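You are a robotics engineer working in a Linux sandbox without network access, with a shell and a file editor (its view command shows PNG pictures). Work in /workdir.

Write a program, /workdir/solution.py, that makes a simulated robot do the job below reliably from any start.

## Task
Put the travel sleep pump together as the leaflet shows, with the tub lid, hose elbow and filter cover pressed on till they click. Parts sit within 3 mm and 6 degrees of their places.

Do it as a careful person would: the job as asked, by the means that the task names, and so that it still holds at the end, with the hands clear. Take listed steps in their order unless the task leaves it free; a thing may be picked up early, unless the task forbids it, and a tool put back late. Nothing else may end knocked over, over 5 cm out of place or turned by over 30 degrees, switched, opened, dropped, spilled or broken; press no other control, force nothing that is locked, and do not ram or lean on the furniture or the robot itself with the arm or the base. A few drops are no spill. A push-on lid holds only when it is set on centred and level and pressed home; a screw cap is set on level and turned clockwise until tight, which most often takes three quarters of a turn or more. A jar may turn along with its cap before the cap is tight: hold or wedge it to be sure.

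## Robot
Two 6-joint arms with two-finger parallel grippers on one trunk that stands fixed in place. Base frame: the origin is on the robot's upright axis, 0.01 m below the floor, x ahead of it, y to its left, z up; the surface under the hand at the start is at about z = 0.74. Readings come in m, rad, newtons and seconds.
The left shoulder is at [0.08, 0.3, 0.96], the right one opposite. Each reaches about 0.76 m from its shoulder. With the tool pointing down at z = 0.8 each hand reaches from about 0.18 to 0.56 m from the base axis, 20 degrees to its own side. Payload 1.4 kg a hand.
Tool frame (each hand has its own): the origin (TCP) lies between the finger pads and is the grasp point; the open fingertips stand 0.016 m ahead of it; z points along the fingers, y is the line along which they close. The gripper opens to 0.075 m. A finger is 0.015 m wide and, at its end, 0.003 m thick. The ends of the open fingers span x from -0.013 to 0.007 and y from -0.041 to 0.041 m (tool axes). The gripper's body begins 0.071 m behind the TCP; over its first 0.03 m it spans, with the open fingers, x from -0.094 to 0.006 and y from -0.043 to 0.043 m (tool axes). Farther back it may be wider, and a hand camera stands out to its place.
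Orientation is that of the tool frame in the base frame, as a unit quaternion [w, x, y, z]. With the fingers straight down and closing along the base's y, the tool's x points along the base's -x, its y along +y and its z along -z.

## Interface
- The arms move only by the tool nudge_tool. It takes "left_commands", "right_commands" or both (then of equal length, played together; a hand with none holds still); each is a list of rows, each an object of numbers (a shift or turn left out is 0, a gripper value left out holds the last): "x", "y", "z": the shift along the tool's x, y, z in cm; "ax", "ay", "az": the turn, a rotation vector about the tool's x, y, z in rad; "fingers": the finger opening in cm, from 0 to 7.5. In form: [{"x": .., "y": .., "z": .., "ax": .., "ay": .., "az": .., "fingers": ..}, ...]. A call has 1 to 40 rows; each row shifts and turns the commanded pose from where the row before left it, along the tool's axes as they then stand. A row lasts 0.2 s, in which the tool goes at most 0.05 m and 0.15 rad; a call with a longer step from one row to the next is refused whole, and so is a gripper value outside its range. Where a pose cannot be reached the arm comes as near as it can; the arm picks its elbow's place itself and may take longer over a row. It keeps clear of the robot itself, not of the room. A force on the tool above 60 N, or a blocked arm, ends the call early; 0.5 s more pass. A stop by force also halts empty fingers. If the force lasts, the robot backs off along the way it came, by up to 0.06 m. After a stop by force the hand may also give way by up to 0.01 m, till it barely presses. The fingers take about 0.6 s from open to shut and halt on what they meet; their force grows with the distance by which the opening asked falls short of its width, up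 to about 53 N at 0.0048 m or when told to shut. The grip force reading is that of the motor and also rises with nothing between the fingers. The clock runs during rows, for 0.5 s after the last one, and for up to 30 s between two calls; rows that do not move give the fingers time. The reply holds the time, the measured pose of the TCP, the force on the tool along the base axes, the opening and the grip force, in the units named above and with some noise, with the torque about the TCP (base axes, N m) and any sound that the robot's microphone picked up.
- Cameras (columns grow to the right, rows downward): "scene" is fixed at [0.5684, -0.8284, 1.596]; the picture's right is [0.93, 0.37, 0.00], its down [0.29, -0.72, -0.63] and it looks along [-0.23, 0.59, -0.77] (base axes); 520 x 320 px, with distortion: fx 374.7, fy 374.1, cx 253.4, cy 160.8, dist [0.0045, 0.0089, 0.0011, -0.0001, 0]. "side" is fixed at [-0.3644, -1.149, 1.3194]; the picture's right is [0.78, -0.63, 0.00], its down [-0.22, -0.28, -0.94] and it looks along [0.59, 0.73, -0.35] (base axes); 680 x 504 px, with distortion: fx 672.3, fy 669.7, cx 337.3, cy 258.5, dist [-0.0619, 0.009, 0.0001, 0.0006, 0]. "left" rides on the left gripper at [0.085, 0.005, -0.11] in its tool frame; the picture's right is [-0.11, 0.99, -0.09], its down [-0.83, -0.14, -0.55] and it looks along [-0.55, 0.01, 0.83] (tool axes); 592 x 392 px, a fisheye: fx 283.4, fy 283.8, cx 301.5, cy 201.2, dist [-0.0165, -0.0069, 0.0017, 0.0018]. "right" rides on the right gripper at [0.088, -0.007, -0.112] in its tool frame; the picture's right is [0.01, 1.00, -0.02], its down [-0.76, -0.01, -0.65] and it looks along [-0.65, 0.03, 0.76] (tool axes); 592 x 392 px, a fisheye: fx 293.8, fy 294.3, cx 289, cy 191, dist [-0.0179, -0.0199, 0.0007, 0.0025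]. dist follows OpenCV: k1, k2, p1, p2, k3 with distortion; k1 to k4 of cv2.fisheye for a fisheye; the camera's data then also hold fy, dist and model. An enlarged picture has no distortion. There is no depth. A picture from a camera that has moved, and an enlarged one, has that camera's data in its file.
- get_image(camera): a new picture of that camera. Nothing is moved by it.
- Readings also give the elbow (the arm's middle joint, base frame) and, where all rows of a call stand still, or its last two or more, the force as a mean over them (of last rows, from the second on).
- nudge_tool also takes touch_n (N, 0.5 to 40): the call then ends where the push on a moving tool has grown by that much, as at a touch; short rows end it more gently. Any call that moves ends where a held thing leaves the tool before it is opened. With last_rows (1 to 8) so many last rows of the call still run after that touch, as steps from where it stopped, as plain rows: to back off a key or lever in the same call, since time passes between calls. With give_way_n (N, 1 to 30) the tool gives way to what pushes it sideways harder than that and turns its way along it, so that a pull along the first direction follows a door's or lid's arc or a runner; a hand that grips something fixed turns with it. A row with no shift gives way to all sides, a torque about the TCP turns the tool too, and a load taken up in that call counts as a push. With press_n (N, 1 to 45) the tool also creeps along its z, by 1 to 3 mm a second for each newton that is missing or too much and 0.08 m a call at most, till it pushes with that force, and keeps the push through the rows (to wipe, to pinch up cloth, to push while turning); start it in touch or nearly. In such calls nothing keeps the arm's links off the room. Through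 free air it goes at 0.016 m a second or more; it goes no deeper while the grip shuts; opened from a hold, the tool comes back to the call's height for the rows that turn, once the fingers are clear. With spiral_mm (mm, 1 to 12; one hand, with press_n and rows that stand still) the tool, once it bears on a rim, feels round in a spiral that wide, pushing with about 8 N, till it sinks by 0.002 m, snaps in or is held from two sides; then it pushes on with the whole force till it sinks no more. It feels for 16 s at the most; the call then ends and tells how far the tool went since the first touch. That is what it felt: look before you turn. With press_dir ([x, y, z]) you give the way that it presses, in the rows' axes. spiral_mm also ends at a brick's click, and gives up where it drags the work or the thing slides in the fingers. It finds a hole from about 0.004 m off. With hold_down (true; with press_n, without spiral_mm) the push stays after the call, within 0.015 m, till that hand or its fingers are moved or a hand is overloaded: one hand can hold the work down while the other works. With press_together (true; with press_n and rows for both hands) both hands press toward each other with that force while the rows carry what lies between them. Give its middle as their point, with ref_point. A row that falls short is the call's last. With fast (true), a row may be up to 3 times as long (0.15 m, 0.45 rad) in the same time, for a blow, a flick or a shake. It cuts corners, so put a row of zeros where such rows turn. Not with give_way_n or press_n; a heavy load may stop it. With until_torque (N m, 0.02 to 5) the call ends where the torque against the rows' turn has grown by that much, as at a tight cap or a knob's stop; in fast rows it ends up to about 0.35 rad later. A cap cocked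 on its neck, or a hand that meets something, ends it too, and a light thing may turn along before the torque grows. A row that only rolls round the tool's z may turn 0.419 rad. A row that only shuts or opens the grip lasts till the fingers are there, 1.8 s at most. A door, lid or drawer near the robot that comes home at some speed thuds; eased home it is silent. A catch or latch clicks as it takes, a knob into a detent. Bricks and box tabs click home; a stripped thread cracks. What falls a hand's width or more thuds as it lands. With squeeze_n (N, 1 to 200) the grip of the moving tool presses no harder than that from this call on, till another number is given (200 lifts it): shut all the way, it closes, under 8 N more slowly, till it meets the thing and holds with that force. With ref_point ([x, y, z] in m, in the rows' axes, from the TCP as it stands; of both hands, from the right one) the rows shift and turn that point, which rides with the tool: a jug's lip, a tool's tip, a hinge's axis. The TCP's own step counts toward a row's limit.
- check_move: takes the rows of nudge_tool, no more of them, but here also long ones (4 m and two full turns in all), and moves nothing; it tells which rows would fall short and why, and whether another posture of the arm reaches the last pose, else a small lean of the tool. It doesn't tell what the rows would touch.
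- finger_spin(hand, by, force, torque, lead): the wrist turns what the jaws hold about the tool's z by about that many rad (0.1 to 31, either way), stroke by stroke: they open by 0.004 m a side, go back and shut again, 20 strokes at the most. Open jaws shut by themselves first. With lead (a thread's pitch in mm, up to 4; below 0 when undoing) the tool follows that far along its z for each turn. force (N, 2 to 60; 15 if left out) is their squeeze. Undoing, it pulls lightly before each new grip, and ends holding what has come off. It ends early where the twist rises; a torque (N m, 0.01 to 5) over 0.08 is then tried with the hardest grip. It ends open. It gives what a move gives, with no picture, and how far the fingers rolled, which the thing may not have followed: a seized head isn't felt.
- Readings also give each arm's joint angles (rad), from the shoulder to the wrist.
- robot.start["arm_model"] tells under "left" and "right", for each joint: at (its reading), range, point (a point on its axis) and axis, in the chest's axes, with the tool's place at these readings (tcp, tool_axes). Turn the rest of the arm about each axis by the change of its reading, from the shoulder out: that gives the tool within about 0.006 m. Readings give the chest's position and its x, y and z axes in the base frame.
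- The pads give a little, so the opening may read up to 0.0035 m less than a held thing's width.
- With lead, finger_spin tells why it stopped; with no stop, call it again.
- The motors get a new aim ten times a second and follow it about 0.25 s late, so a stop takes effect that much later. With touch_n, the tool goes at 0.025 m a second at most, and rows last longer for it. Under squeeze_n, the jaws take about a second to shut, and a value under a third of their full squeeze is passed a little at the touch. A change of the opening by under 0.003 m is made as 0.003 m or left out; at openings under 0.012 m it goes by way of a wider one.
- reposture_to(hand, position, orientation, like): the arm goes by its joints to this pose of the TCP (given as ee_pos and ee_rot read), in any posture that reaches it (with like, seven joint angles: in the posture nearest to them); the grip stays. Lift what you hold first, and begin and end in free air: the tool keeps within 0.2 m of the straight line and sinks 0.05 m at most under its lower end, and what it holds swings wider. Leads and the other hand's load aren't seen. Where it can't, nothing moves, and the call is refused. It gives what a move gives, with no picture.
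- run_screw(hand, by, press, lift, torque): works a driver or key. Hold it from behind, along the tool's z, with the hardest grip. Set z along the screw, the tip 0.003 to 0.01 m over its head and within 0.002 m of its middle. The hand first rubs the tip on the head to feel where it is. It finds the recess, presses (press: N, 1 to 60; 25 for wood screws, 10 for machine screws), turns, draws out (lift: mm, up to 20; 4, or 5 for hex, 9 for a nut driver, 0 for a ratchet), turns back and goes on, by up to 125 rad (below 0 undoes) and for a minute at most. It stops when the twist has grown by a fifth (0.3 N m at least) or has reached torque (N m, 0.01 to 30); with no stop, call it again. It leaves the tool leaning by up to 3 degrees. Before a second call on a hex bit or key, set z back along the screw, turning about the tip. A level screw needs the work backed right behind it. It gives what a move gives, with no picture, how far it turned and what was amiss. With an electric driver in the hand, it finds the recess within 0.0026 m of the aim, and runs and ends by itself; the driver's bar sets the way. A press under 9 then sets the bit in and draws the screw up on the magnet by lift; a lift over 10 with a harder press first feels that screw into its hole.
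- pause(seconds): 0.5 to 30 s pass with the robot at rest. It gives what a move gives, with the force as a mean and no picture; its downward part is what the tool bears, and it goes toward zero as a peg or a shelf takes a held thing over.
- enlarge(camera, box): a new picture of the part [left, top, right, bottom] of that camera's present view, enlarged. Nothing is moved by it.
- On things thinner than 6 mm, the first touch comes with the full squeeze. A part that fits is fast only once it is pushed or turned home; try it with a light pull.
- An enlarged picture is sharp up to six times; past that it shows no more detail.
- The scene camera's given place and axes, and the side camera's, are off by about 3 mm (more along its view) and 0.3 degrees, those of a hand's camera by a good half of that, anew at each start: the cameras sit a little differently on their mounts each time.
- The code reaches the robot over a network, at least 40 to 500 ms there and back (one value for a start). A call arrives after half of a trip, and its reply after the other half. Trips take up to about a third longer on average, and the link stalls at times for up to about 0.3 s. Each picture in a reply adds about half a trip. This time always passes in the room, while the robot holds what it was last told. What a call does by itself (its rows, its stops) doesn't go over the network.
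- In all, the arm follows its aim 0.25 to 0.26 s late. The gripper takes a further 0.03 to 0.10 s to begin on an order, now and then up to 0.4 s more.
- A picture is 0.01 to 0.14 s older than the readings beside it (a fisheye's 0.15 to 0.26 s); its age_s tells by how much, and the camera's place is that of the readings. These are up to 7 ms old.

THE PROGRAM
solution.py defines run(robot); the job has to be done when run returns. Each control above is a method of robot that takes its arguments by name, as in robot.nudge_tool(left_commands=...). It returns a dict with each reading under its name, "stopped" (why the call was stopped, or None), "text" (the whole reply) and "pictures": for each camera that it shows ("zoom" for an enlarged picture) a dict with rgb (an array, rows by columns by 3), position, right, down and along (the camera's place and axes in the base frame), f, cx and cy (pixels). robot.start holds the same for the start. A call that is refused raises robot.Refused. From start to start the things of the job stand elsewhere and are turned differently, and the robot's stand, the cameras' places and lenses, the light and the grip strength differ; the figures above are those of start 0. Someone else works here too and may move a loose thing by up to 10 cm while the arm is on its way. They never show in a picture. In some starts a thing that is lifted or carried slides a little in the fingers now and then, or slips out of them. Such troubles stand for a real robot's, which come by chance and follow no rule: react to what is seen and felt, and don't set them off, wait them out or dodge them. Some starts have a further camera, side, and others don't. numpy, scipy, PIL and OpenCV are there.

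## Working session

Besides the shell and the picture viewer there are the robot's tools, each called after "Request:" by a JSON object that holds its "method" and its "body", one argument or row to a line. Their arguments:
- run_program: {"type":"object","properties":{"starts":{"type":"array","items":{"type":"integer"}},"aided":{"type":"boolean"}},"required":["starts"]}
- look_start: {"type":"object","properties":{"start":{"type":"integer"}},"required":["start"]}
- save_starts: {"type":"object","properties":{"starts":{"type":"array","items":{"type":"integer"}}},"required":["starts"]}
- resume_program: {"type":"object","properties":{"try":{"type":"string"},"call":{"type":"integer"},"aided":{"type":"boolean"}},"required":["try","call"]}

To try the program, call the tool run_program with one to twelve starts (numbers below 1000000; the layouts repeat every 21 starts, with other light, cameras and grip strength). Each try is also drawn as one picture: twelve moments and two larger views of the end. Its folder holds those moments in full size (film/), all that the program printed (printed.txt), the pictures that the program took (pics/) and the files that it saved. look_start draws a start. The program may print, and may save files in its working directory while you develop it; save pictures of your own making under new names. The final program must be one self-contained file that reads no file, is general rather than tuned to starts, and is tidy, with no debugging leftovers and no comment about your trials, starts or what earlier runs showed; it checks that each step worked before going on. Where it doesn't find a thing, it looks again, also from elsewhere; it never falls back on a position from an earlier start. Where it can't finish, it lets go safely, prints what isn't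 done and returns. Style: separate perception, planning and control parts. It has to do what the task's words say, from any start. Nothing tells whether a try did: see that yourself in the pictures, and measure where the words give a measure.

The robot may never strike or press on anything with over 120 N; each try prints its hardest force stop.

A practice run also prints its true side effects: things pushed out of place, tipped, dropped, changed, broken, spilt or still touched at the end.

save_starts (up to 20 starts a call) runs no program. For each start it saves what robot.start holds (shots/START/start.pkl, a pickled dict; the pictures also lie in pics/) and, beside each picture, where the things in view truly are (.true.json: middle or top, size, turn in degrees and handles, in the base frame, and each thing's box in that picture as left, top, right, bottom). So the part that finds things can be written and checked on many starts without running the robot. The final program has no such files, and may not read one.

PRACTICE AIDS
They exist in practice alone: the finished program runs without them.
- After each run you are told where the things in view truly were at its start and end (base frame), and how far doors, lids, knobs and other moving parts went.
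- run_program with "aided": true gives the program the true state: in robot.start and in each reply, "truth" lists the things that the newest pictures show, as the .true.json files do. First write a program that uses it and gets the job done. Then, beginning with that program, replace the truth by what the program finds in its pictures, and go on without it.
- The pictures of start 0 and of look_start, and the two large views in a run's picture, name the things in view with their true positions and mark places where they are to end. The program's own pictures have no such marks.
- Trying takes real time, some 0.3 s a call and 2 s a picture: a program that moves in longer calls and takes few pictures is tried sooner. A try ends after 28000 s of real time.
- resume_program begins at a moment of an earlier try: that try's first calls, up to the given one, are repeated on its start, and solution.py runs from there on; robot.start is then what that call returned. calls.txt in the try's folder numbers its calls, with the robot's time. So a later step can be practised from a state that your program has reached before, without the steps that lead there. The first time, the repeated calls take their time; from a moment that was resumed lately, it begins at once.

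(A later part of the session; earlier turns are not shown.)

```bash
cd /workdir; R=$(ls -d runs/* | tail -1); wc -l $R/trace.txt; head -75 $R/trace.txt | cut -c1-170
```

```text
662 runs/014_start2/trace.txt
fingers True [1.7 2.1 1.2|-0.0 0.0 0.0]
fingers True [1.4 -0.9 -2.5|0.0 0.0 -0.0]
  fit1 scene pump sup 0.88 shown 0.67 [-4.1 -1.1 -2.5|-0.1 0.2 -0.4] 
  fit2 side pump sup 0.77 shown 0.73 [2.3 -0.1 4.9|0.2 -0.0 0.1] 
t5 l _send<travel n17 z151.6 err[ 1.234  1.78  -0.098] 0.5° F[-1  0  2] o75.0  
  fit3 left pump sup 0.73 shown 0.74 [5.2 -1.8 3.6|-0.4 -4.1 -1.6] 
t10 l _send<travel n19 z185.4 err[-0.895  1.094  0.78 ] 0.6° F[0 0 1] o75.0  
  fit4 left pump sup 0.84 shown 0.72 [1.3 -3.3 2.3|-0.5 0.4 0.1] 
t13 l _send<travel n12 z140.1 err[-0.836  0.665 -0.276] 0.6° F[0 0 1] o75.0  
  fit5 left pump sup 0.82 shown 0.60 [1.3 0.9 -0.3|0.4 -0.0 0.2] 
t17 l _send<travel n14 z131.9 err[ 0.618 -1.549  0.437] 0.4° F[ 0 -2  2] o75.0  
hose elbow [0.26, 0.23, 0.23, 0.84, 0.24, 0.23, 0.38, 0.42]
  fit6 left hose elbow sup 0.83 shown 0.75 [-0.0 0.0 -0.0|0.0 0.0 0.0] 
t22 l _send<travel n22 z250.4 err[-0.895 -0.311  1.004] 0.5° F[2 1 1] o75.0  
left errors [  0.461   8.53    2.431  47.685  11.446 -28.7     0.     -6.966  -5.93    2.122  16.487   0.      8.48    0.752  -1.881  -0.347 -12.127  -0.002   0.      0. 
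t25 r _send<travel n9 z179.0 err[ 1.155 -1.022  1.074] 0.6° F[0 0 1] o75.0  
t28 r _send<travel n15 z148.6 err[-1.322  0.263  2.944] 0.7° F[ 0 -5  1] o75.0  
t32 r _send<travel n17 z178.6 err[-0.421 -1.124 -2.206] 0.7° F[-1  0 -1] o75.0  
t36 r _send<travel n15 z249.2 err[-1.2 -0.6 -1.7] 0.5° F[4 2 1] o75.0  
right errors [0. 0. 0. 0. 0. 0. 0. 0. 0. 0. 0. 0. 0. 0. 0. 0. 0. 0. 0. 0. 0. 0. 0. 0.]
scale 0.9795225250617934 0.9803
## water tub 1 right w2.9 short 0.0 cost 2.1 tcp [26.937 18.646 47.504] z [-0.    -1.994 -9.799]
t44 l _send<travel n12 z166.7 err[-1.405  1.33   0.852] 0.7° F[2 0 1] o75.0  
t45 r _send<set_fingers<pick n3 z249.2 err[-1.2 -0.6 -1.7] 0.5° F[4 1 1] o75.0  
t48 r _send<travel n15 z101.4 err[-1.425 -0.47   0.55 ] 0.1° F[-1  0  2] o75.0  
  fit7 scene water tub sup 0.79 shown 0.58 [-3.0 1.4 -1.6|0.2 0.6 0.1] 
t50 r _send<set_fingers<pick n3 z99.7 err[-2.325 -0.17  -0.95 ] 0.1° F[3 0 1] o22.9  
t52 r _send n7 z83.4 err[-0.589 -0.866  1.308] 0.3° F[-2  0  2] o22.9  
  fit8 scene water tub sup 0.77 shown 0.58 [-0.6 0.4 -2.3|-0.0 -0.2 0.0] 
t55 r _send n8 z59.2 err[-0.83  -0.554  0.579] 0.2° F[1 1 2] o22.9  
t56 r _send n2 z54.8 err[-0.03  -0.154  0.179] 0.2° F[0 0 1] o22.9  
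t58 r _send<set_fingers<pick n3 z53.8 err[-0.03   0.146 -0.821] 0.2° F[ 3 -1  2] o2.5  
t60 r _send<rise n9 z95.9 err[-1.   1.2 -2.9] 0.4° F[ 0 -1 -4] o2.5  
  fit9 scene water tub sup 0.77 shown 0.57 [-0.0 3.1 -2.6|0.3 0.4 2.1] 
t67 r _send<travel n28 z117.2 err[-1.172  0.074 11.132] 0.8° F[-4  4 18] o4.0 seat[0.4 0.6 54.9|0.2 0.7 -0.3] 
  fit10 left pump sup 0.72 shown 0.58 [-4.4 -0.4 -0.8|0.1 0.6 -0.4] 
  fit11 scene pump sup 0.81 shown 0.56 [1.2 0.2 0.2|0.0 0.0 0.2] 
  fit12 left water tub sup 0.73 shown 0.54 [10.7 -12.6 5.7|-1.9 -6.6 -0.3] 
  fit13 scene water tub sup 0.77 shown 0.72 [-0.5 1.6 -0.3|0.4 0.2 -0.1] 
t70 r _send n8 z107.8 err[ 1.585 -6.741 13.669] 3.0° F[-6 -2 20] o13.8 seat[-5.5 7.8 43.0|1.8 2.3 -0.4] 
t73 r _send n7 z105.9 err[ 0.768 -7.303 12.055] 2.5° F[-4  4 20] o14.9 seat[-4.5 8.5 40.9|1.6 1.8 -0.6] 
t74 r _send n2 z95.1 err[0. 0. 0.] 0.0° F[2 4 6] o2.7 seat[-1.8 3.5 29.7|0.6 0.6 -0.3] stopped in row 2 (right hand): the held thing left the tool; the commanded pose is 
## MISHAP stopped in row 2 (right hand): the held thing left the tool; the commanded pose is now the measured one
t76 r _send n2 z94.3 err[0.658 0.375 3.591] 0.3° F[-4 -4  9] o2.7 seat[-1.3 3.2 28.8|0.7 0.3 -0.3] 
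t77 r _send<set_fingers<let_go n3 z90.9 err[-0.442 -1.025  0.191] 0.4° F[-1  0  2] o12.6  
t79 r _send<rise n9 z130.7 err[-1.122 -1.071 -5.244] 0.7° F[ 1  1 -2] o12.6  
## baffle 1 right w3.4 short 22.0 cost 2.4 tcp [-2.643  0.    42.94 ] z [ 3.023  0.    -9.532]
t88 l _send<travel n24 z132.4 err[-3.27   1.926 -0.189] 1.1° F[-1 -1  2] o75.0  
t89 r _send<set_fingers<pick n3 z132.1 err[-0.622 -0.771 -3.844] 0.6° F[-1 -2 -1] o74.9  
t94 r _send<travel n20 z92.5 err[-3.637 -0.498 -3.393] 0.8° F[0 0 2] o74.9  
t97 r _send<set_fingers<pick n3 z90.2 err[-3.437 -0.998 -5.693] 0.8° F[3 0 1] o22.9  
t99 r _send n7 z74.2 err[-2.605 -1.103 -3.44 ] 0.8° F[-3  0  1] o22.9  
t100 r _send n2 z74.2 err[-2.603 -1.1   -3.14 ] 0.8° F[-4  1  2] o22.9  
t101 r _send n2 z73.8 err[-1.439 -1.146 -5.168] 0.9° F[3 1 1] o22.9  
t102 r _send n2 z71.5 err[-2.575 -0.322 -8.544] 0.9° F[8 0 0] o22.9  
t103 r _send n2 z74.7 err[-1.404  0.239 -8.008] 0.7° F[ 4  0 -2] o22.9  
t104 r _send n2 z75.2 err[-1.571  0.663 -8.283] 0.8° F[ 0  0 -1] o22.9  
t105 r _send n2 z77.3 err[-0.557  0.222 -7.359] 0.7° F[-2 -1 -2] o22.9  
t108 r _send n8 z58.7 err[-2.638 -0.583 -3.418] 0.7° F[-5  0  1] o22.9  
t109 r _send n2 z58.7 err[-2.64  -0.58  -3.117] 0.7° F[-4  0  0] o22.9  
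t110 r _send n2 z57.4 err[-2.756 -1.055 -3.179] 0.6° F[1 0 2] o22.9  
t111 r _send n2 z56.2 err[-1.788 -0.304 -3.059] 0.6° F[-8 -1  1] o22.9  
t112 r _send n2 z53.8 err[-1.801 -0.27  -1.747] 0.7° F[-2 -1  2] o22.9  
t113 r _send n2 z52.5 err[-2.202  0.033 -2.746] 0.7° F[1 0 2] o22.9  
t114 r _send n2 z51.7 err[-2.103 -0.142 -3.183] 0.7° F[0 0 2] o22.9  
t116 r _send<set_fingers<pick n3 z48.2 err[-2.703 -0.642 -6.783] 1.0° F[ 7  2 -1] o0.0  
t118 r _send<rise n8 z89.0 err[-0.741  0.145 -4.264] 0.6° F[-4  0  0] o0.0  
## MISHAP no way is free for the right arm
t119 r _send n2 z89.5 err[-0.374 -0.566 -3.388] 0.5° F[-9 -1  0] o0.0  
t120 r _send<set_fingers<let_go n3 z87.1 err[-2.074 -0.466 -5.888] 0.9° F[-3  0 -2] o13.0  
t123 r _send<rise n9 z124.7 err[-1.722 -1.08  -7.501] 1.0° F[ 1  0 -1] o13.0  
## no route tub seal
## tub lid 1 right w29.4 short 0.0 cost 3.1 tcp [-3.483  0.    34.429] z [ 3.443  0.    -9.389]
t155 l _send<travel n8 z201.3 err[-2.674  0.643 -3.705] 1.4° F[ 3  1 -1] o75.0  
t157 r _send<set_fingers<pick n3 z127.6 err[-0.522 -0.88  -4.601] 0.6° F[-5  0 -1] o75.0  
```

```bash
cd /workdir && wc -l src/*.py dev/*.py && cat src/a_geometry.py src/b_arm.py
```

```text
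    94 src/a_geometry.py
    96 src/b_arm.py
    46 src/c_camera.py
   132 src/d_shape.py
   229 src/e_things.py
   172 src/f_fit.py
   174 src/g_world.py
    91 src/h_eyes.py
     1 src/i_survey.py
   272 src/j_planner.py
   113 src/k_paths.py
   102 src/l_driver.py
   138 src/m_handling.py
    20 dev/board1.py
    41 dev/calfinger.py
    66 dev/calib.py
    18 dev/kin1.py
    39 dev/kin2.py
    10 dev/kin3.py
    70 dev/models.py
    12 dev/mont.py
    11 dev/plan1.py
    65 dev/rig.py
    22 dev/seed.py
    47 dev/seeded.py
    13 dev/tbl.py
    18 dev/top1.py
    34 dev/tracing.py
     6 dev/truthlib.py
    11 dev/viz.py
    19 dev/waveplot.py
  2182 total
import itertools
import math

import cv2
import numpy as np
from scipy import ndimage, optimize, spatial
from scipy.spatial.transform import Rotation

# ======================================================================================
# Geometry: poses are 4 x 4 matrices, lengths are metres.
# ======================================================================================

MM = 0.001
DEG = math.pi / 180
UP = np.array([0.0, 0.0, 1.0])


def pose(position=(0, 0, 0), rotation=None):
    result = np.eye(4)
    result[:3, 3] = position
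    if rotation is not None:
        result[:3, :3] = rotation
    return result


def poses(positions, rotations):
    result = np.zeros(rotations.shape[:-2] + (4, 4))
    result[..., :3, :3], result[..., :3, 3], result[..., 3, 3] = rotations, positions, 1
    return result


def turns(axis, angles):
    """Rotation matrices about the x, y or z axis (0, 1 or 2)."""
    first, second = (axis + 1) % 3, (axis + 2) % 3
    result = np.zeros(np.shape(angles) + (3, 3))
    result[..., axis, axis] = 1
    result[..., first, first] = result[..., second, second] = np.cos(angles)
    result[..., second, first] = np.sin(angles)
    result[..., first, second] = -result[..., second, first]
    return result


def turn(vector):
    """The rotation matrix of a rotation vector."""
    return cv2.Rodrigues(np.asarray(vector, float))[0]


def turn_vector(rotation):
    return Rotation.from_matrix(rotation).as_rotvec()


def level_pose(position, heading):
    return pose(position, turn([0, 0, heading]))


def heading_of(frame):
    return math.atan2(frame[1, 0], frame[0, 0])


def inverse(frame):
    rotation = np.swapaxes(frame[..., :3, :3], -1, -2)
    return poses(-(rotation @ frame[..., :3, 3:])[..., 0], rotation)


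def apply(frame, points):
    """Points carried by a pose, or by each of several."""
    if frame.ndim == 2:
        return np.asarray(points) @ frame[:3, :3].T + frame[:3, 3]
    return points @ np.swapaxes(frame[..., :3, :3], -1, -2) + frame[..., None, :3, 3]


def shifted(frame, offset):
    """The pose moved by an offset given in the outer frame."""
    return poses(frame[..., :3, 3] + offset, frame[..., :3, :3])


def gap(first, second):
    """Distance and angle between two poses."""
    return (float(np.linalg.norm(first[:3, 3] - second[:3, 3])),
            float(np.linalg.norm(turn_vector(first[:3, :3].T @ second[:3, :3]))))


def blend(first, second, share):
    rotation = first[:3, :3] @ turn(share * turn_vector(first[:3, :3].T @ second[:3, :3]))
    return pose(first[:3, 3] + share * (second[:3, 3] - first[:3, 3]), rotation)


def unit(vectors):
    vectors = np.asarray(vectors, float)
    return vectors / np.maximum(np.linalg.norm(vectors, axis=-1, keepdims=True), 1e-12)


def wrap(angle):
    return (angle + math.pi) % (2 * math.pi) - math.pi
from a_geometry import *  # build: drop

# ======================================================================================
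# Models: the arms, the cameras and the things of the job.
# ======================================================================================

HANDS = ("left", "right")
LEAST_BEND = 0.2                            # an elbow straighter than this follows its aim badly
FINGERS_DOWN = np.diag([-1.0, 1.0, -1.0])


class Kinematics:
    """Closed-form kinematics of one arm: a swivel, three pitch joints, a wrist swing and a roll.

    Postures are held as (swivel, shoulder, elbow, pitch, swing, roll). Swivel is the azimuth of
    the arm's plane, and swing and roll are zero with the tool square to that plane."""

    def __init__(self, model, chest):
        used = [0, 1, 3, 4, 5, 6]
        at, limits = np.array(model["at"])[used], np.array(model["range"])[used]
        points, axes = np.array(model["point"])[used] + chest, np.array(model["axis"])[used]
        tool = pose(np.array(model["tcp"]) + chest, np.array(model["tool_axes"]).T)
        outward = np.cross(axes[1], UP)
        wrist = points[5] + axes[5] * np.dot(points[4] - points[5], axes[5])
        links = np.diff([points[1], points[2], points[3], wrist], axis=0)
        self.foot = np.array([*points[0, :2], points[1, 2]])
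        self.shoulder_offset = np.dot(points[1] - points[0], outward)
        self.lengths = np.linalg.norm(links, axis=1)
        self.zeros = wrap(np.arctan2(links @ outward, links[:, 2]) - np.cumsum(at[1:4]))
        self.wrist = apply(inverse(tool), wrist)
        self.signs = np.sign([axes[0, 2], 1, 1, 1, np.dot(axes[4], np.cross(links[2], axes[1])),
                              np.dot(axes[5], tool[:3, 2])])
        self.origin = np.array([0, 0, 0, 0, math.pi / 2, 0])
        self.limits = np.sort((limits - self.origin[:, None]) * self.signs[:, None], axis=1)

    def posture(self, readings):
        return (np.delete(readings, 2) - self.origin) * self.signs

    def skeleton(self, postures):
        """Shoulder, elbow, pitch joint and wrist centre: (..., 4, 3)."""
        postures = np.asarray(postures)
        angles = np.cumsum(postures[..., 1:4], axis=-1) + self.zeros
        lead = np.zeros(angles.shape[:-1] + (1,))
        out = self.shoulder_offset + np.concatenate([lead, np.cumsum(self.lengths * np.sin(angles), -1)], -1)
        rise = np.concatenate([lead, np.cumsum(self.lengths * np.cos(angles), -1)], -1)
        swivel = postures[..., :1]
        return self.foot + np.stack([out * np.cos(swivel), out * np.sin(swivel), rise], axis=-1)

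    def links(self, postures):
        """Frames of the upper arm, the forearm and the wrist link, each with z along the link."""
        postures = np.asarray(postures)
        angles = np.cumsum(postures[..., 1:4], axis=-1) + self.zeros
        return poses(self.skeleton(postures)[..., :3, :], turns(2, postures[..., :1]) @ turns(1, angles))

    def forward(self, postures):
        postures = np.asarray(postures)
        link = self.links(postures)[..., 2, :, :]
        rotation = link[..., :3, :3] @ turns(0, -postures[..., 4]) @ turns(2, postures[..., 5])
        return poses(link[..., :3, 3] + link[..., :3, 2] * self.lengths[2] - rotation @ self.wrist, rotation)

    def levers(self, postures, point):
        """How a point of the tool moves for a turn of each joint: (..., 6, 3)."""
        tool, links = self.forward(postures), self.links(postures)
        side = links[..., 0, :3, 1]
        axes = np.stack([UP + 0 * side, side, side, side, -links[..., 2, :3, 0], tool[..., :3, 2]], axis=-2)
        joints = self.skeleton(postures)[..., [0, 0, 1, 2, 3, 3], :]
        joints[..., 0, :] = self.foot
        return np.cross(axes, (tool[..., :3, :3] @ point + tool[..., :3, 3])[..., None, :] - joints)

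    def margin(self, postures):
        """How far (rad) postures stay from the nearest joint limit and from a straight elbow."""
        bend = postures[..., 2] + self.zeros[1] - self.zeros[0]
        free = np.minimum(postures - self.limits[:, 0], self.limits[:, 1] - postures).min(axis=-1)
        return np.minimum(free, bend - LEAST_BEND)

    def solve(self, tools):
        """Postures for tool poses; the elbow is straight where a pose is out of reach."""
        tools = np.asarray(tools)
        along, across = tools[..., :3, 2], tools[..., :3, 0]
        wrist = tools[..., :3, 3] + tools[..., :3, :3] @ self.wrist - self.foot
        swivel = np.arctan2(wrist[..., 1], wrist[..., 0])
        outward = np.stack([np.cos(swivel), np.sin(swivel), 0 * swivel], axis=-1)
        side = np.cross(UP, outward)
        swing = np.arcsin(np.clip((along * side).sum(-1), -1, 1))
        lean = np.arctan2((along * outward).sum(-1), along[..., 2]) % (2 * math.pi)
        square = outward * np.cos(lean)[..., None] - UP * np.sin(lean)[..., None]
        roll = np.arctan2((np.cross(square, across) * along).sum(-1), (square * across).sum(-1))
        upper, fore, last = self.lengths
        out = np.hypot(wrist[..., 0], wrist[..., 1]) - self.shoulder_offset - last * np.sin(lean)
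        rise = wrist[..., 2] - last * np.cos(lean)
        cosine = (out ** 2 + rise ** 2 - upper ** 2 - fore ** 2) / (2 * upper * fore)
        bend = np.arccos(np.clip(cosine, -1, 1))
        first = np.arctan2(out, rise) - np.arctan2(fore * np.sin(bend), upper + fore * np.cos(bend))
        sums = np.stack([first, first + bend, lean], axis=-1) - self.zeros
        pitches = np.diff(sums, axis=-1, prepend=0)
        return np.concatenate([swivel[..., None], pitches, swing[..., None], roll[..., None]], axis=-1)
```

```bash
cd /workdir && cat src/c_camera.py src/d_shape.py
```

```text
from b_arm import *  # build: drop


class Picture:
    """An image together with the camera that took it."""

    def __init__(self, data):
        axes = np.column_stack([data["right"], data["down"], data["along"]])
        self.pose = pose(data["position"], Rotation.from_matrix(axes).as_matrix())
        self.rgb = np.ascontiguousarray(data["rgb"])
        self.size = np.array(self.rgb.shape[1::-1])
        self.focal = np.array([data["f"], data.get("fy", data["f"])])
        self.centre = np.array([data["cx"], data["cy"]])
        self.lens = data.get("model")
        self.distortion = np.array(data.get("dist", ()), float)
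        self._slopes = {}

    def pixels(self, local):
        """Where points, given in the camera's own frame, show."""
        flat = local[..., :2] / np.maximum(local[..., 2:], 1e-4)
        if self.lens == "fisheye":
            radius = np.maximum(np.linalg.norm(flat, axis=-1, keepdims=True), 1e-9)
            angle = np.arctan(radius)
            flat = flat * angle * np.polyval([*self.distortion[::-1], 1], angle ** 2) / radius
        elif len(self.distortion):
            square = np.minimum((flat ** 2).sum(axis=-1, keepdims=True), 1.5)
            flat = flat * np.polyval([*self.distortion[1::-1], 1], square)
        return flat * self.focal + self.centre

    def project(self, points):
        return self.pixels(apply(inverse(self.pose), points))

    def slopes(self, grain):
        """Colour gradients along x and y for details of about `grain` pixels, and their noise level."""
        level = int(np.clip(round(math.log2(max(grain, 0.5)) + 0.2), 0, 4))
        if level not in self._slopes:
            blur = 0.8 * 2 ** level
            tones = np.log(cv2.GaussianBlur(self.rgb.astype(np.float32), (0, 0), blur) + 60)
            tones = cv2.transform(tones, OPPONENT_COLOURS)
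            slopes = [cv2.Scharr(tones, cv2.CV_32F, 1 - axis, axis, scale=blur / 13) for axis in (0, 1)]
            noise = float(np.median(np.linalg.norm(slopes[0][::4, ::4], axis=2)))
            self._slopes[level] = slopes, 0.008 + 1.2 * noise
        return self._slopes[level]


OPPONENT_COLOURS = np.array([[0.33, 0.34, 0.33], [0.7, 0, -0.7], [-0.4, 0.8, -0.4]], np.float32)
from c_camera import *  # build: drop

DARK, ANY, BRIGHT = -1, 0, 1


def outline(half_x, half_y, radius, pieces=6):
    """A rectangle with rounded corners, counter-clockwise."""
    quarters = []
    for index, corner in enumerate([(1, 1), (-1, 1), (-1, -1), (1, -1)]):
        angles = (index + np.linspace(0, 1, pieces + 1 if radius else 1)) * math.pi / 2
        if radius >= max(half_x, half_y):
            angles = angles[:-1]
        centre = np.array(corner) * (half_x - radius, half_y - radius)
        quarters.append(centre + radius * np.column_stack([np.cos(angles), np.sin(angles)]))
    return np.vstack(quarters)


def box_planes(low, high):
    """Six half spaces (normal, offset); a point is inside where normal . point < offset for all."""
    return np.vstack([np.column_stack([np.eye(3), high]), np.column_stack([-np.eye(3), -np.asarray(low)])])


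def carry_planes(frame, planes):
    normals = planes[..., :3] @ frame[:3, :3].T
    return np.concatenate([normals, planes[..., 3:] + (normals @ frame[:3, 3])[..., None]], axis=-1)


class Shape:
    """What is known of a thing's form: the edges that may show in a picture, coloured spots on its
    faces, and convex blocks that stand for its bulk. It is described in millimetres at nominal size."""

    def __init__(self):
        self.ends = np.zeros((0, 2, 3))
        self.faces = np.zeros((0, 2, 3))    # the normals on both sides of an edge
        self.outward = np.zeros((0, 3))
        self.weights = np.zeros((0, 2))     # how well an edge shows as an outline and as a crease
        self.tones = np.zeros(0)            # whether the inner side of an outline is dark or bright
        self.spots = np.zeros((0, 2, 3))    # place and normal
        self.blocks = np.zeros((0, 6, 4))

    def _add_edges(self, starts, stops, first, second, weights, tone, frame, outward=None):
        count = len(starts)
        faces = np.stack([np.broadcast_to(first, (count, 3)), np.broadcast_to(second, (count, 3))], axis=1)
        outward = faces.sum(axis=1) if outward is None else outward
        self.ends = np.vstack([self.ends, apply(frame, np.stack([starts, stops], axis=1)) * MM])
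        self.faces = np.vstack([self.faces, faces @ frame[:3, :3].T])
        self.outward = np.vstack([self.outward, unit(outward) @ frame[:3, :3].T])
        self.weights = np.vstack([self.weights, np.broadcast_to(weights, (count, 2))])
        self.tones = np.append(self.tones, np.full(count, tone))

    def solid(self, half, profile, at=(0, 0, 0), radius=0, tone=ANY, crease=0.5, weight=1.0, axes=None):
        """A convex body: a rounded rectangle, drawn in at each (height, inset) of the profile."""
        frame = pose(at, axes)
        rings = np.array([np.insert(outline(half[0] - inset, half[1] - inset, radius and max(radius - inset, 0.1)),
                                    2, height, axis=1) for height, inset in profile])
        onward = np.roll(rings, -1, axis=1)
        sides = unit(np.cross((onward - rings)[:-1], np.diff(rings, axis=0)))
        layers = [-UP, *sides, UP]
        for index, ring in enumerate(rings):
            self._add_edges(ring, onward[index], layers[index], layers[index + 1], (weight, crease), tone, frame)
        for index, side in enumerate(sides):
            self._add_edges(rings[index], rings[index + 1], side, np.roll(side, 1, axis=0),
                            (weight, 0 if radius else crease), tone, frame)
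        return self

    def mark(self, half, at, radius=0, tone=ANY, weight=1.0, axes=None):
        """The border of a print or of an opening on a flat face."""
        ring = np.insert(outline(*half, radius), 2, 0, axis=1)
        onward = np.roll(ring, -1, axis=0)
        self._add_edges(ring, onward, UP, np.zeros(3), (weight, 0), tone, pose(at, axes),
                        outward=np.cross(onward - ring, UP))
        return self

    def line(self, points, outward, facing, tone):
        """A stretch of outline that shows from one side."""
        self._add_edges(points[:-1], points[1:], facing, np.zeros(3), (1, 0), tone, np.eye(4), outward)
        return self

    def block(self, half, heights, at=(0, 0, 0), axes=None):
        planes = box_planes((-half[0], -half[1], heights[0]), (*half, heights[1]))
        self.blocks = np.vstack([self.blocks, [carry_planes(pose(at, axes), planes) * (1, 1, 1, MM)]])
        return self

    def post(self, radius, heights, at=(0, 0, 0), axes=np.eye(3)):
        """The bulk of a cylinder, as blocks that lie within it."""
        for step in range(4):
            self.block((radius * math.cos(math.pi / 8), radius * math.sin(math.pi / 8)), heights, at,
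                       axes @ turn([0, 0, step * math.pi / 4]))
        return self

    def walls(self, outer, inner, heights, at=(0, 0, 0)):
        middle, thickness = np.add(outer, inner) / 2, np.subtract(outer, inner) / 2
        for side in (1, -1):
            self.block((thickness[0], outer[1]), heights, np.add(at, (side * middle[0], 0, 0)))
            self.block((outer[0], thickness[1]), heights, np.add(at, (0, side * middle[1], 0)))
        return self

    def finish(self):
        corners = self.ends.reshape(-1, 3)
        self.middle = (corners.min(axis=0) + corners.max(axis=0)) / 2
        self.radius = np.linalg.norm(corners - self.middle, axis=1).max()
        points = np.linspace(self.ends[:, 0], self.ends[:, 1], 12).reshape(-1, 3)
        points = points[np.argsort(-np.linalg.norm(points - self.middle, axis=1))]
        self.points = points[np.unique(np.round((points - self.middle) / (self.radius / 5)), axis=0,
                                       return_index=True)[1]]
        return self


def chamfered(low, high, foot=0.0, top=0.0):
    """The profile of a body with cut edges."""
    return (([(low, foot)] if foot else []) + [(low + foot, 0), (high - top, 0)] + ([(high, top)] if top else []))


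def rounded(low, high, foot=0.0, top=0.0):
    """The profile of a body with rounded edges."""
    quarter = [(1 - math.cos(angle), 1 - math.sin(angle)) for angle in np.linspace(0, math.pi / 2, 4)]
    lower = [(low + foot * rise, foot * inset) for rise, inset in quarter] if foot else [(low, 0)]
    upper = [(high - top * rise, top * inset) for rise, inset in quarter[::-1]] if top else [(high, 0)]
    return lower + upper


def hidden(eye, points, blocks, shrink=0.4 * MM):
    """Which points have a block between them and the eye."""
    if not len(blocks) or not len(points):
        return np.zeros(len(points), bool)
    normals = blocks[..., :3].transpose(1, 0, 2)
    slack = (blocks[..., 3].T - shrink - normals @ eye)[..., None].astype(np.float32)
    rates = (normals @ (points - eye).T).astype(np.float32) + np.float32(1e-12)
    crossing = slack / rates
    enter = np.where(rates < 0, crossing, 0).max(axis=0)
    leave = np.where(rates > 0, crossing, 1).min(axis=0)
    return (enter < np.minimum(leave, 1)).any(axis=0)
```

```bash
cd /workdir && cat src/e_things.py
```

```text
from d_shape import *  # build: drop

FRONT, BACK, SIDEWAYS = turns(0, math.pi / 2), turns(0, -math.pi / 2), turns(2, math.pi / 2)
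BAY, HOLDER, KNOB = (66, 0, 0), (-45, 32, 0), (-10, -35, 0)


def pump_shape():
    """x runs to the tub's bay, y to the pump's back, and z up from the table."""
    shape = Shape().solid((104, 67.4), rounded(0, 16, 2, 2), (-2.2, 0, 0), 12.4, DARK, crease=0, weight=0.6)
    shape.block((100, 66), (0, 15))
    body = (-42, 0, 0)
    shape.solid((65, 68), rounded(16, 82, 4.3, 4.3), body, 14, crease=0, weight=0.7)
    shape.block((64.5, 57), (16, 81), body).block((54, 67.5), (16, 81), body).block((61, 64), (16, 82), body)
    shape.mark((28, 17), (-70, -35, 82.5), tone=DARK).mark((25.1, 14.05), (-70, -35, 82.5), tone=BRIGHT)
    shape.solid((13.9, 13.9), chamfered(82, 89, 0, 1.5), KNOB, 13.9, DARK, crease=0).post(13.9, (82, 89), KNOB)
    shape.solid((25.4, 14.3), chamfered(82, 94), HOLDER, tone=DARK, crease=0.3).block((25.4, 14.3), (82, 93.5), HOLDER)
    shape.solid((37.6, 64.6), chamfered(16, 40), BAY, crease=0.7).walls((37.6, 64.6), (29.4, 56.4), (14, 37), BAY)
    shape.walls((37.6, 64.6), (32.4, 59.4), (14, 40), BAY)
    shape.mark((29.4, 56.4), (66, 0, 37), tone=DARK, weight=0.7).mark((26, 26), (66, 0, 16.3), 26, BRIGHT)
    for vent in range(-6, 7, 2):
        shape.mark((1, 9), (6 * vent - 43, -68.1, 35), tone=DARK, weight=0.4, axes=FRONT)
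    return shape.finish()


def tub_shape():
    shape = Shape().solid((29, 56), chamfered(0.5, 60), crease=0.8).walls((29, 56), (26, 53), (0, 60))
    shape.mark((26, 53), (0, 0, 60)).mark((26, 53), (0, 0, 4), weight=0.4).block((28, 55), (0, 4))
    for side, axes in ((-1, FRONT), (1, BACK)):
        shape.mark((18, 0.6), (0, 56.1 * side, 45), tone=DARK, axes=axes).block((2, 5.8), (4, 39), (24 * side, 0, 0))
    return shape.finish()


def slab_shape(half, height, chamfer):
    shape = Shape().solid(half, chamfered(0, height, chamfer, chamfer), crease=0.4)
    return shape.block(half, (0.2, height - 0.2)).finish()


def seal_shape():
    shape = Shape().solid((29, 56), rounded(4, 9, 1.3, 1.3), radius=1, crease=0)
    shape.walls((28.8, 55.8), (22, 49), (4, 9)).walls((25.6, 52.6), (22, 49), (0, 8))
    return shape.mark((22, 49), (0, 0, 8.5), weight=0.8).mark((22, 49), (0, 0, 0.3), weight=0.8).finish()


def lid_shape():
    shape = Shape().solid((29, 56), rounded(4.7, 16.2, 2, 2), radius=5, tone=DARK, crease=0)
    shape.solid((21.6, 48.6), chamfered(0, 4.7), tone=DARK, crease=0, weight=0.2)
    shape.block((28, 55), (4.7, 16.2)).block((21.6, 48.6), (0, 5))
    shape.solid((15, 15), chamfered(16.2, 30), radius=15, crease=0.8).post(15, (16.2, 28.5))
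    return shape.mark((11.2, 11.2), (0, 0, 29), 11.2, DARK).finish()


def elbow_shape():
    """The plug points down and the spout along y."""
    shape = Shape().solid((11, 11), chamfered(0, 14, 1.5), radius=11, crease=0.3).post(11, (1, 14))
    shape.solid((13.5, 13.5), chamfered(14, 46, 1, 4), radius=13.5, crease=0.4).post(13.5, (15, 43))
    shape.solid((11, 11), chamfered(0, 34, 0, 1), (0, 0, 31), 11, crease=0.3, axes=BACK)
    shape.post(11, (0, 33), (0, 0, 31), BACK).block((7, 7), (40, 46))
    return shape.mark((9.1, 9.1), (0, 34, 31), 9.1, DARK, axes=BACK).finish()


def pleated_shape():
    shape = slab_shape((22, 3), 30, 0.8)
    for (side, axes), pleat in itertools.product(((-1, FRONT), (1, BACK)), (-18, -6, 6, 18)):
        shape.mark((0.5, 12), (pleat, 3 * side, 15), tone=DARK, weight=0.4, axes=axes)
    return shape


def cover_shape():
    shape = Shape().solid((29, 18), rounded(0, 34, 1.35, 1.35), radius=1.35, tone=DARK, crease=0)
    for slot in range(-4, 5):
        shape.mark((1.06, 11), (5 * slot, 0, 34), tone=DARK, weight=0.4)
    return shape.block((28.8, 17.8), (0, 34)).finish()


def board_shape(fixtures):
    """A parts board with its rails and clips, each given as (middle, half size, height, corner radius)."""
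    shape = Shape().solid((100, 130), chamfered(0, 8), radius=10).block((97, 127), (0, 6))
    for middle, half, height, radius in fixtures:
        shape.solid(half, chamfered(8, height), (*middle, 0), radius).block(half, (0, height - 2), (*middle, 0))
    return shape.finish()


class Grip:
    """Two opposite patches that the pads can take. They lie across y of `axes` and reach `half` along its x and z."""

    def __init__(self, at, axes, width, half, penalty=0.0):
        self.at, self.axes, self.penalty = np.array(at) * MM, axes, penalty
        self.width, self.half = width * MM, np.array(half) * MM


class Part:
    """A part and how it goes onto the pump; lengths are given in millimetres.

    seat: where its origin ends up on the pump. lead: how far above that it first meets its guides.
    short: how far above the seat it may be let go. pushes: (spot, finger opening) for pushing it home."""

    def __init__(self, name, shape, seat, lead, short, grips, pushes, clicks=False, symmetric=True, squeeze=25):
        self.name, self.shape, self.grips, self.clicks, self.squeeze = name, shape, grips, clicks, squeeze
        self.seat, self.lead, self.short = np.array(seat) * MM, lead * MM, short * MM
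        self.pushes = [(np.array(spot) * MM, opening * MM) for spot, opening in pushes]
        self.headings = (0, math.pi) if symmetric else (0,)


def rim_grips(half, thickness, height, half_height):
    """Grips across a frame's width and on each of its four sides."""
    grips = [Grip((0, 0, height), SIDEWAYS, 2 * half[0], (30, half_height))]
    for side in (1, -1):
        grips += [Grip((side * (half[0] - thickness / 2), 0, height), SIDEWAYS, thickness, (30, half_height)),
                  Grip((0, side * (half[1] - thickness / 2), height), np.eye(3), thickness, (18, half_height))]
    return grips


def slab_grips(half, height, edge_penalty):
    middle = (0, 0, height / 2)
    return [Grip(middle, np.eye(3), 2 * half[1], (half[0] - 1, height / 2 - 1)),
            Grip(middle, SIDEWAYS, 2 * half[0], (half[1] - 1, height / 2 - 1), edge_penalty)]


def elbow_grips():
    grips = [Grip((0, 10.25, 31), np.eye(3), 47.5, (0, 10))] * 3
    grips += [Grip((0, 0, 29), turns(2, angle * DEG), 27, (0, 13)) for angle in range(45, 136, 15)]
    return grips + [Grip((0, 24, 31), turns(1, angle * DEG) @ FRONT, 22, (0, 8), 0.5) for angle in (0, 90)]


PUMP = "pump"
PARTS = [
    Part("water tub", tub_shape(), (66, 0, 16), 24, 6, rim_grips((29, 56), 3, 48, 12),
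         [((27.5, 0, 60), 0)]),
    Part("baffle", slab_shape((25.5, 1.75), 51, 0.8), (66, 0, 20), 56, 22, slab_grips((25.6, 1.75), 51, 0.5),
         [((0, 0, 51), 0)]),
    Part("tub seal", seal_shape(), (66, 0, 72), 4, 3, rim_grips((29, 56), 7, 6.5, 2.5),
         [((25.5, 0, 9), 0), ((-25.5, 0, 9), 0)]),
    Part("tub lid", lid_shape(), (66, 0, 76.3), 5, 1,
         [Grip((0, 0, 10.5), SIDEWAYS, 58, (20, 4.5))] * 4
         + [Grip((0, 0, 23), turns(2, angle * DEG), 30, (0, 7), 0.3) for angle in range(0, 180, 15)],
         [((0, 0, 16.2), 40)], clicks=True),
    Part("hose elbow", elbow_shape(), (66, 0, 92.3), 14, 3, elbow_grips(),
         [((0, 0, 46), 0)], clicks=True, symmetric=False),
    Part("pleated filter", pleated_shape(), (-45, 24.1, 82), 12, 6, slab_grips((22, 3), 30, 0),
         [((0, 0, 30), 0)]),
    Part("coarse filter", slab_shape((22, 5.5), 30, 1), (-45, 37.4, 82), 12, 6, slab_grips((22, 5.5), 30, 0),
         [((0, 0, 30), 0)]),
    Part("filter cover", cover_shape(), (-45, 32, 82), 30, 5,
         [Grip((0, 0, 17), np.eye(3), 36, (27, 16)), Grip((0, 0, 17), SIDEWAYS, 58, (16, 16), 0.1)],
         [((0, 0, 34), 0)], clicks=True),
]
BOARDS = {
    "tub board": board_shape([((48, 32), (37, 4), 20, 0), ((48, 100), (37, 4), 20, 0),
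                              ((-48, -26), (37, 4), 16, 0), ((-48, -96), (37, 4), 16, 0),
                              ((-75, 70), (3, 6), 22, 0), ((-24, 70), (3, 6), 22, 0)]),
    "filter board": board_shape([((45, 60), (16, 16), 18, 16), ((23, -30), (3, 10), 18, 0), ((67, -30), (3, 10), 18, 0),
                                 ((23, -88), (3, 7), 18, 0), ((67, -88), (3, 7), 18, 0)]),
}
SHAPES = {PUMP: pump_shape(), **BOARDS, **{part.name: part.shape for part in PARTS}}

# The hand in its tool frame, in millimetres. A section is (z, least x, most x, least y, most y); for
# a finger, y counts outward from its pad.
FINGER = [(16, -6, 6.5, 0, 3), (-13, -27, 7, 0, 8), (-40, -48, 7, 0, 18), (-57, -75, 7, 0, 24),
          (-64, -100, 7, 0, 26), (-80, -100, 7, 0, 26)]
FINGER_GRAIN = (5, 10, 16, 20, 28)
PALM = [(-66, -97, 7, -45, 45), (-101, -97, 7, -45, 45)]
WRIST = [(-101, -74, -14, -30, 30), (-198, -74, -14, -30, 30)]
ARM_LINKS = [[(0, -45, 45, -45, 45), (300, -45, 45, -45, 45)], [(-40, -90, 40, -40, 40), (270, -40, 35, -40, 40)],
             [(-35, -95, 35, -36, 36), (100, -95, 35, -32, 32)]]
WIDEST = 75 * MM
TIP_CORNERS = np.array([[-5.5, 0, 16], [6, 0, 16]]) * MM


def fingertip_shape(opening):
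    """The outline of both fingertips as the hand's own camera sees it."""
    outline_points = np.array([(6.3, 13.2, -26.3), (6.1, 7.67, -12.7), (6.6, 2.44, 14.3), (5.6, 1.84, 14.8),
                               (5.6, 0.2, 14.8), (-4.3, 0.05, 14.8), (-16.7, 0.07, 1.7), (-39.7, 1.1, -28.3)])
    outward = np.array([(0, 1, 0), (0, 1, 0), (0, 1, 1), (0, 0, 1), (0, -1, 1), (0, -1, 0), (0, -1, 0)], float)
    shape = Shape()
    for mirror in ((1, 1, 1), (1, -1, 1)):
        shape.line((outline_points + (0, opening / MM / 2, 0)) * mirror, outward * mirror, (1, 0, 0), DARK)
    return shape.finish()


class Loft:
    """The convex block between two sections, as half spaces and as points on its skin."""

    def __init__(self, sections, grain, frame=np.eye(4), side=0):
        corners = np.array([[[(x, y * (side or 1), z) for y in spans[2:]] for x in spans[:2]]
                            for z, *spans in sections])
        corners = apply(frame, corners * MM)
        self.side = side
        self.planes = []
        for axis, end in itertools.product(range(3), range(2)):
            face = corners.take(end, axis)
            normal = unit(np.cross(face[1, 1] - face[0, 0], face[1, 0] - face[0, 1]))
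            normal *= np.sign(normal @ (face.mean(axis=(0, 1)) - corners.mean(axis=(0, 1, 2))))
            self.planes.append([*normal, (face @ normal).max()])
        shares = [np.linspace(0, 1, 1 + math.ceil(np.linalg.norm(np.diff(corners, axis=axis), axis=-1).mean()
                                                  / (grain * MM))) for axis in range(3)]
        grid = np.einsum("ai,bj,ck,ijkd->abcd", *[np.column_stack([1 - share, share]) for share in shares], corners)
        skin = np.ones(grid.shape[:3], bool)
        skin[1:-1, 1:-1, 1:-1] = False
        self.points = grid[skin]


class Bulk:
    """The room that an arm takes up, and how far each point of its skin should stay from other things."""

    def __init__(self, mount):
        back = apply(mount, (0, 0, -15 * MM))
        reach = np.array([-44, 0, -125]) * MM - back
        across = unit(np.cross(reach, UP))
        stalk = pose(back, np.column_stack([across, np.cross(unit(reach), across), unit(reach)]))
        lofts = [Loft(FINGER[index:index + 2], grain, side=side)
                 for side in (1, -1) for index, grain in enumerate(FINGER_GRAIN)]
        lofts += [Loft(PALM, 22), Loft(WRIST, 30), Loft([(-27, -12, 12, -12, 12), (-2, -12, 12, -12, 12)], 13, mount),
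                  Loft([(0, -6, 6, -6, 6), (np.linalg.norm(reach) / MM, -6, 6, -6, 6)], 20, stalk)]
        self.links = [Loft(sections, 50) for sections in ARM_LINKS]
        self.planes = np.array([loft.planes for loft in lofts])
        self.plane_travel = self.planes[..., 1:2] * np.array([[[0, 0, 0, loft.side / 2]] for loft in lofts])
        self.points = np.vstack([loft.points for loft in lofts])
        self.point_travel = np.vstack([np.tile([0, loft.side / 2, 0], (len(loft.points), 1)) for loft in lofts])
        self.allowance = np.concatenate([MM + 0.04 * np.linalg.norm(self.points - (0, 0, 16 * MM), axis=1),
                                         np.full(sum(len(link.points) for link in self.links[1:]), 15 * MM)])

    def skin(self, tools, links, openings):
        hand = self.points + self.point_travel * np.reshape(openings, (-1, 1, 1))
        return np.concatenate([apply(tools, hand)] + [apply(links[:, index], self.links[index].points)
                                                      for index in (1, 2)], axis=1)

    def blocks(self, tool, links, opening):
        return np.vstack([carry_planes(tool, self.planes + self.plane_travel * opening),
                          [carry_planes(frame, np.array(link.planes)) for frame, link in zip(links, self.links)]])
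```

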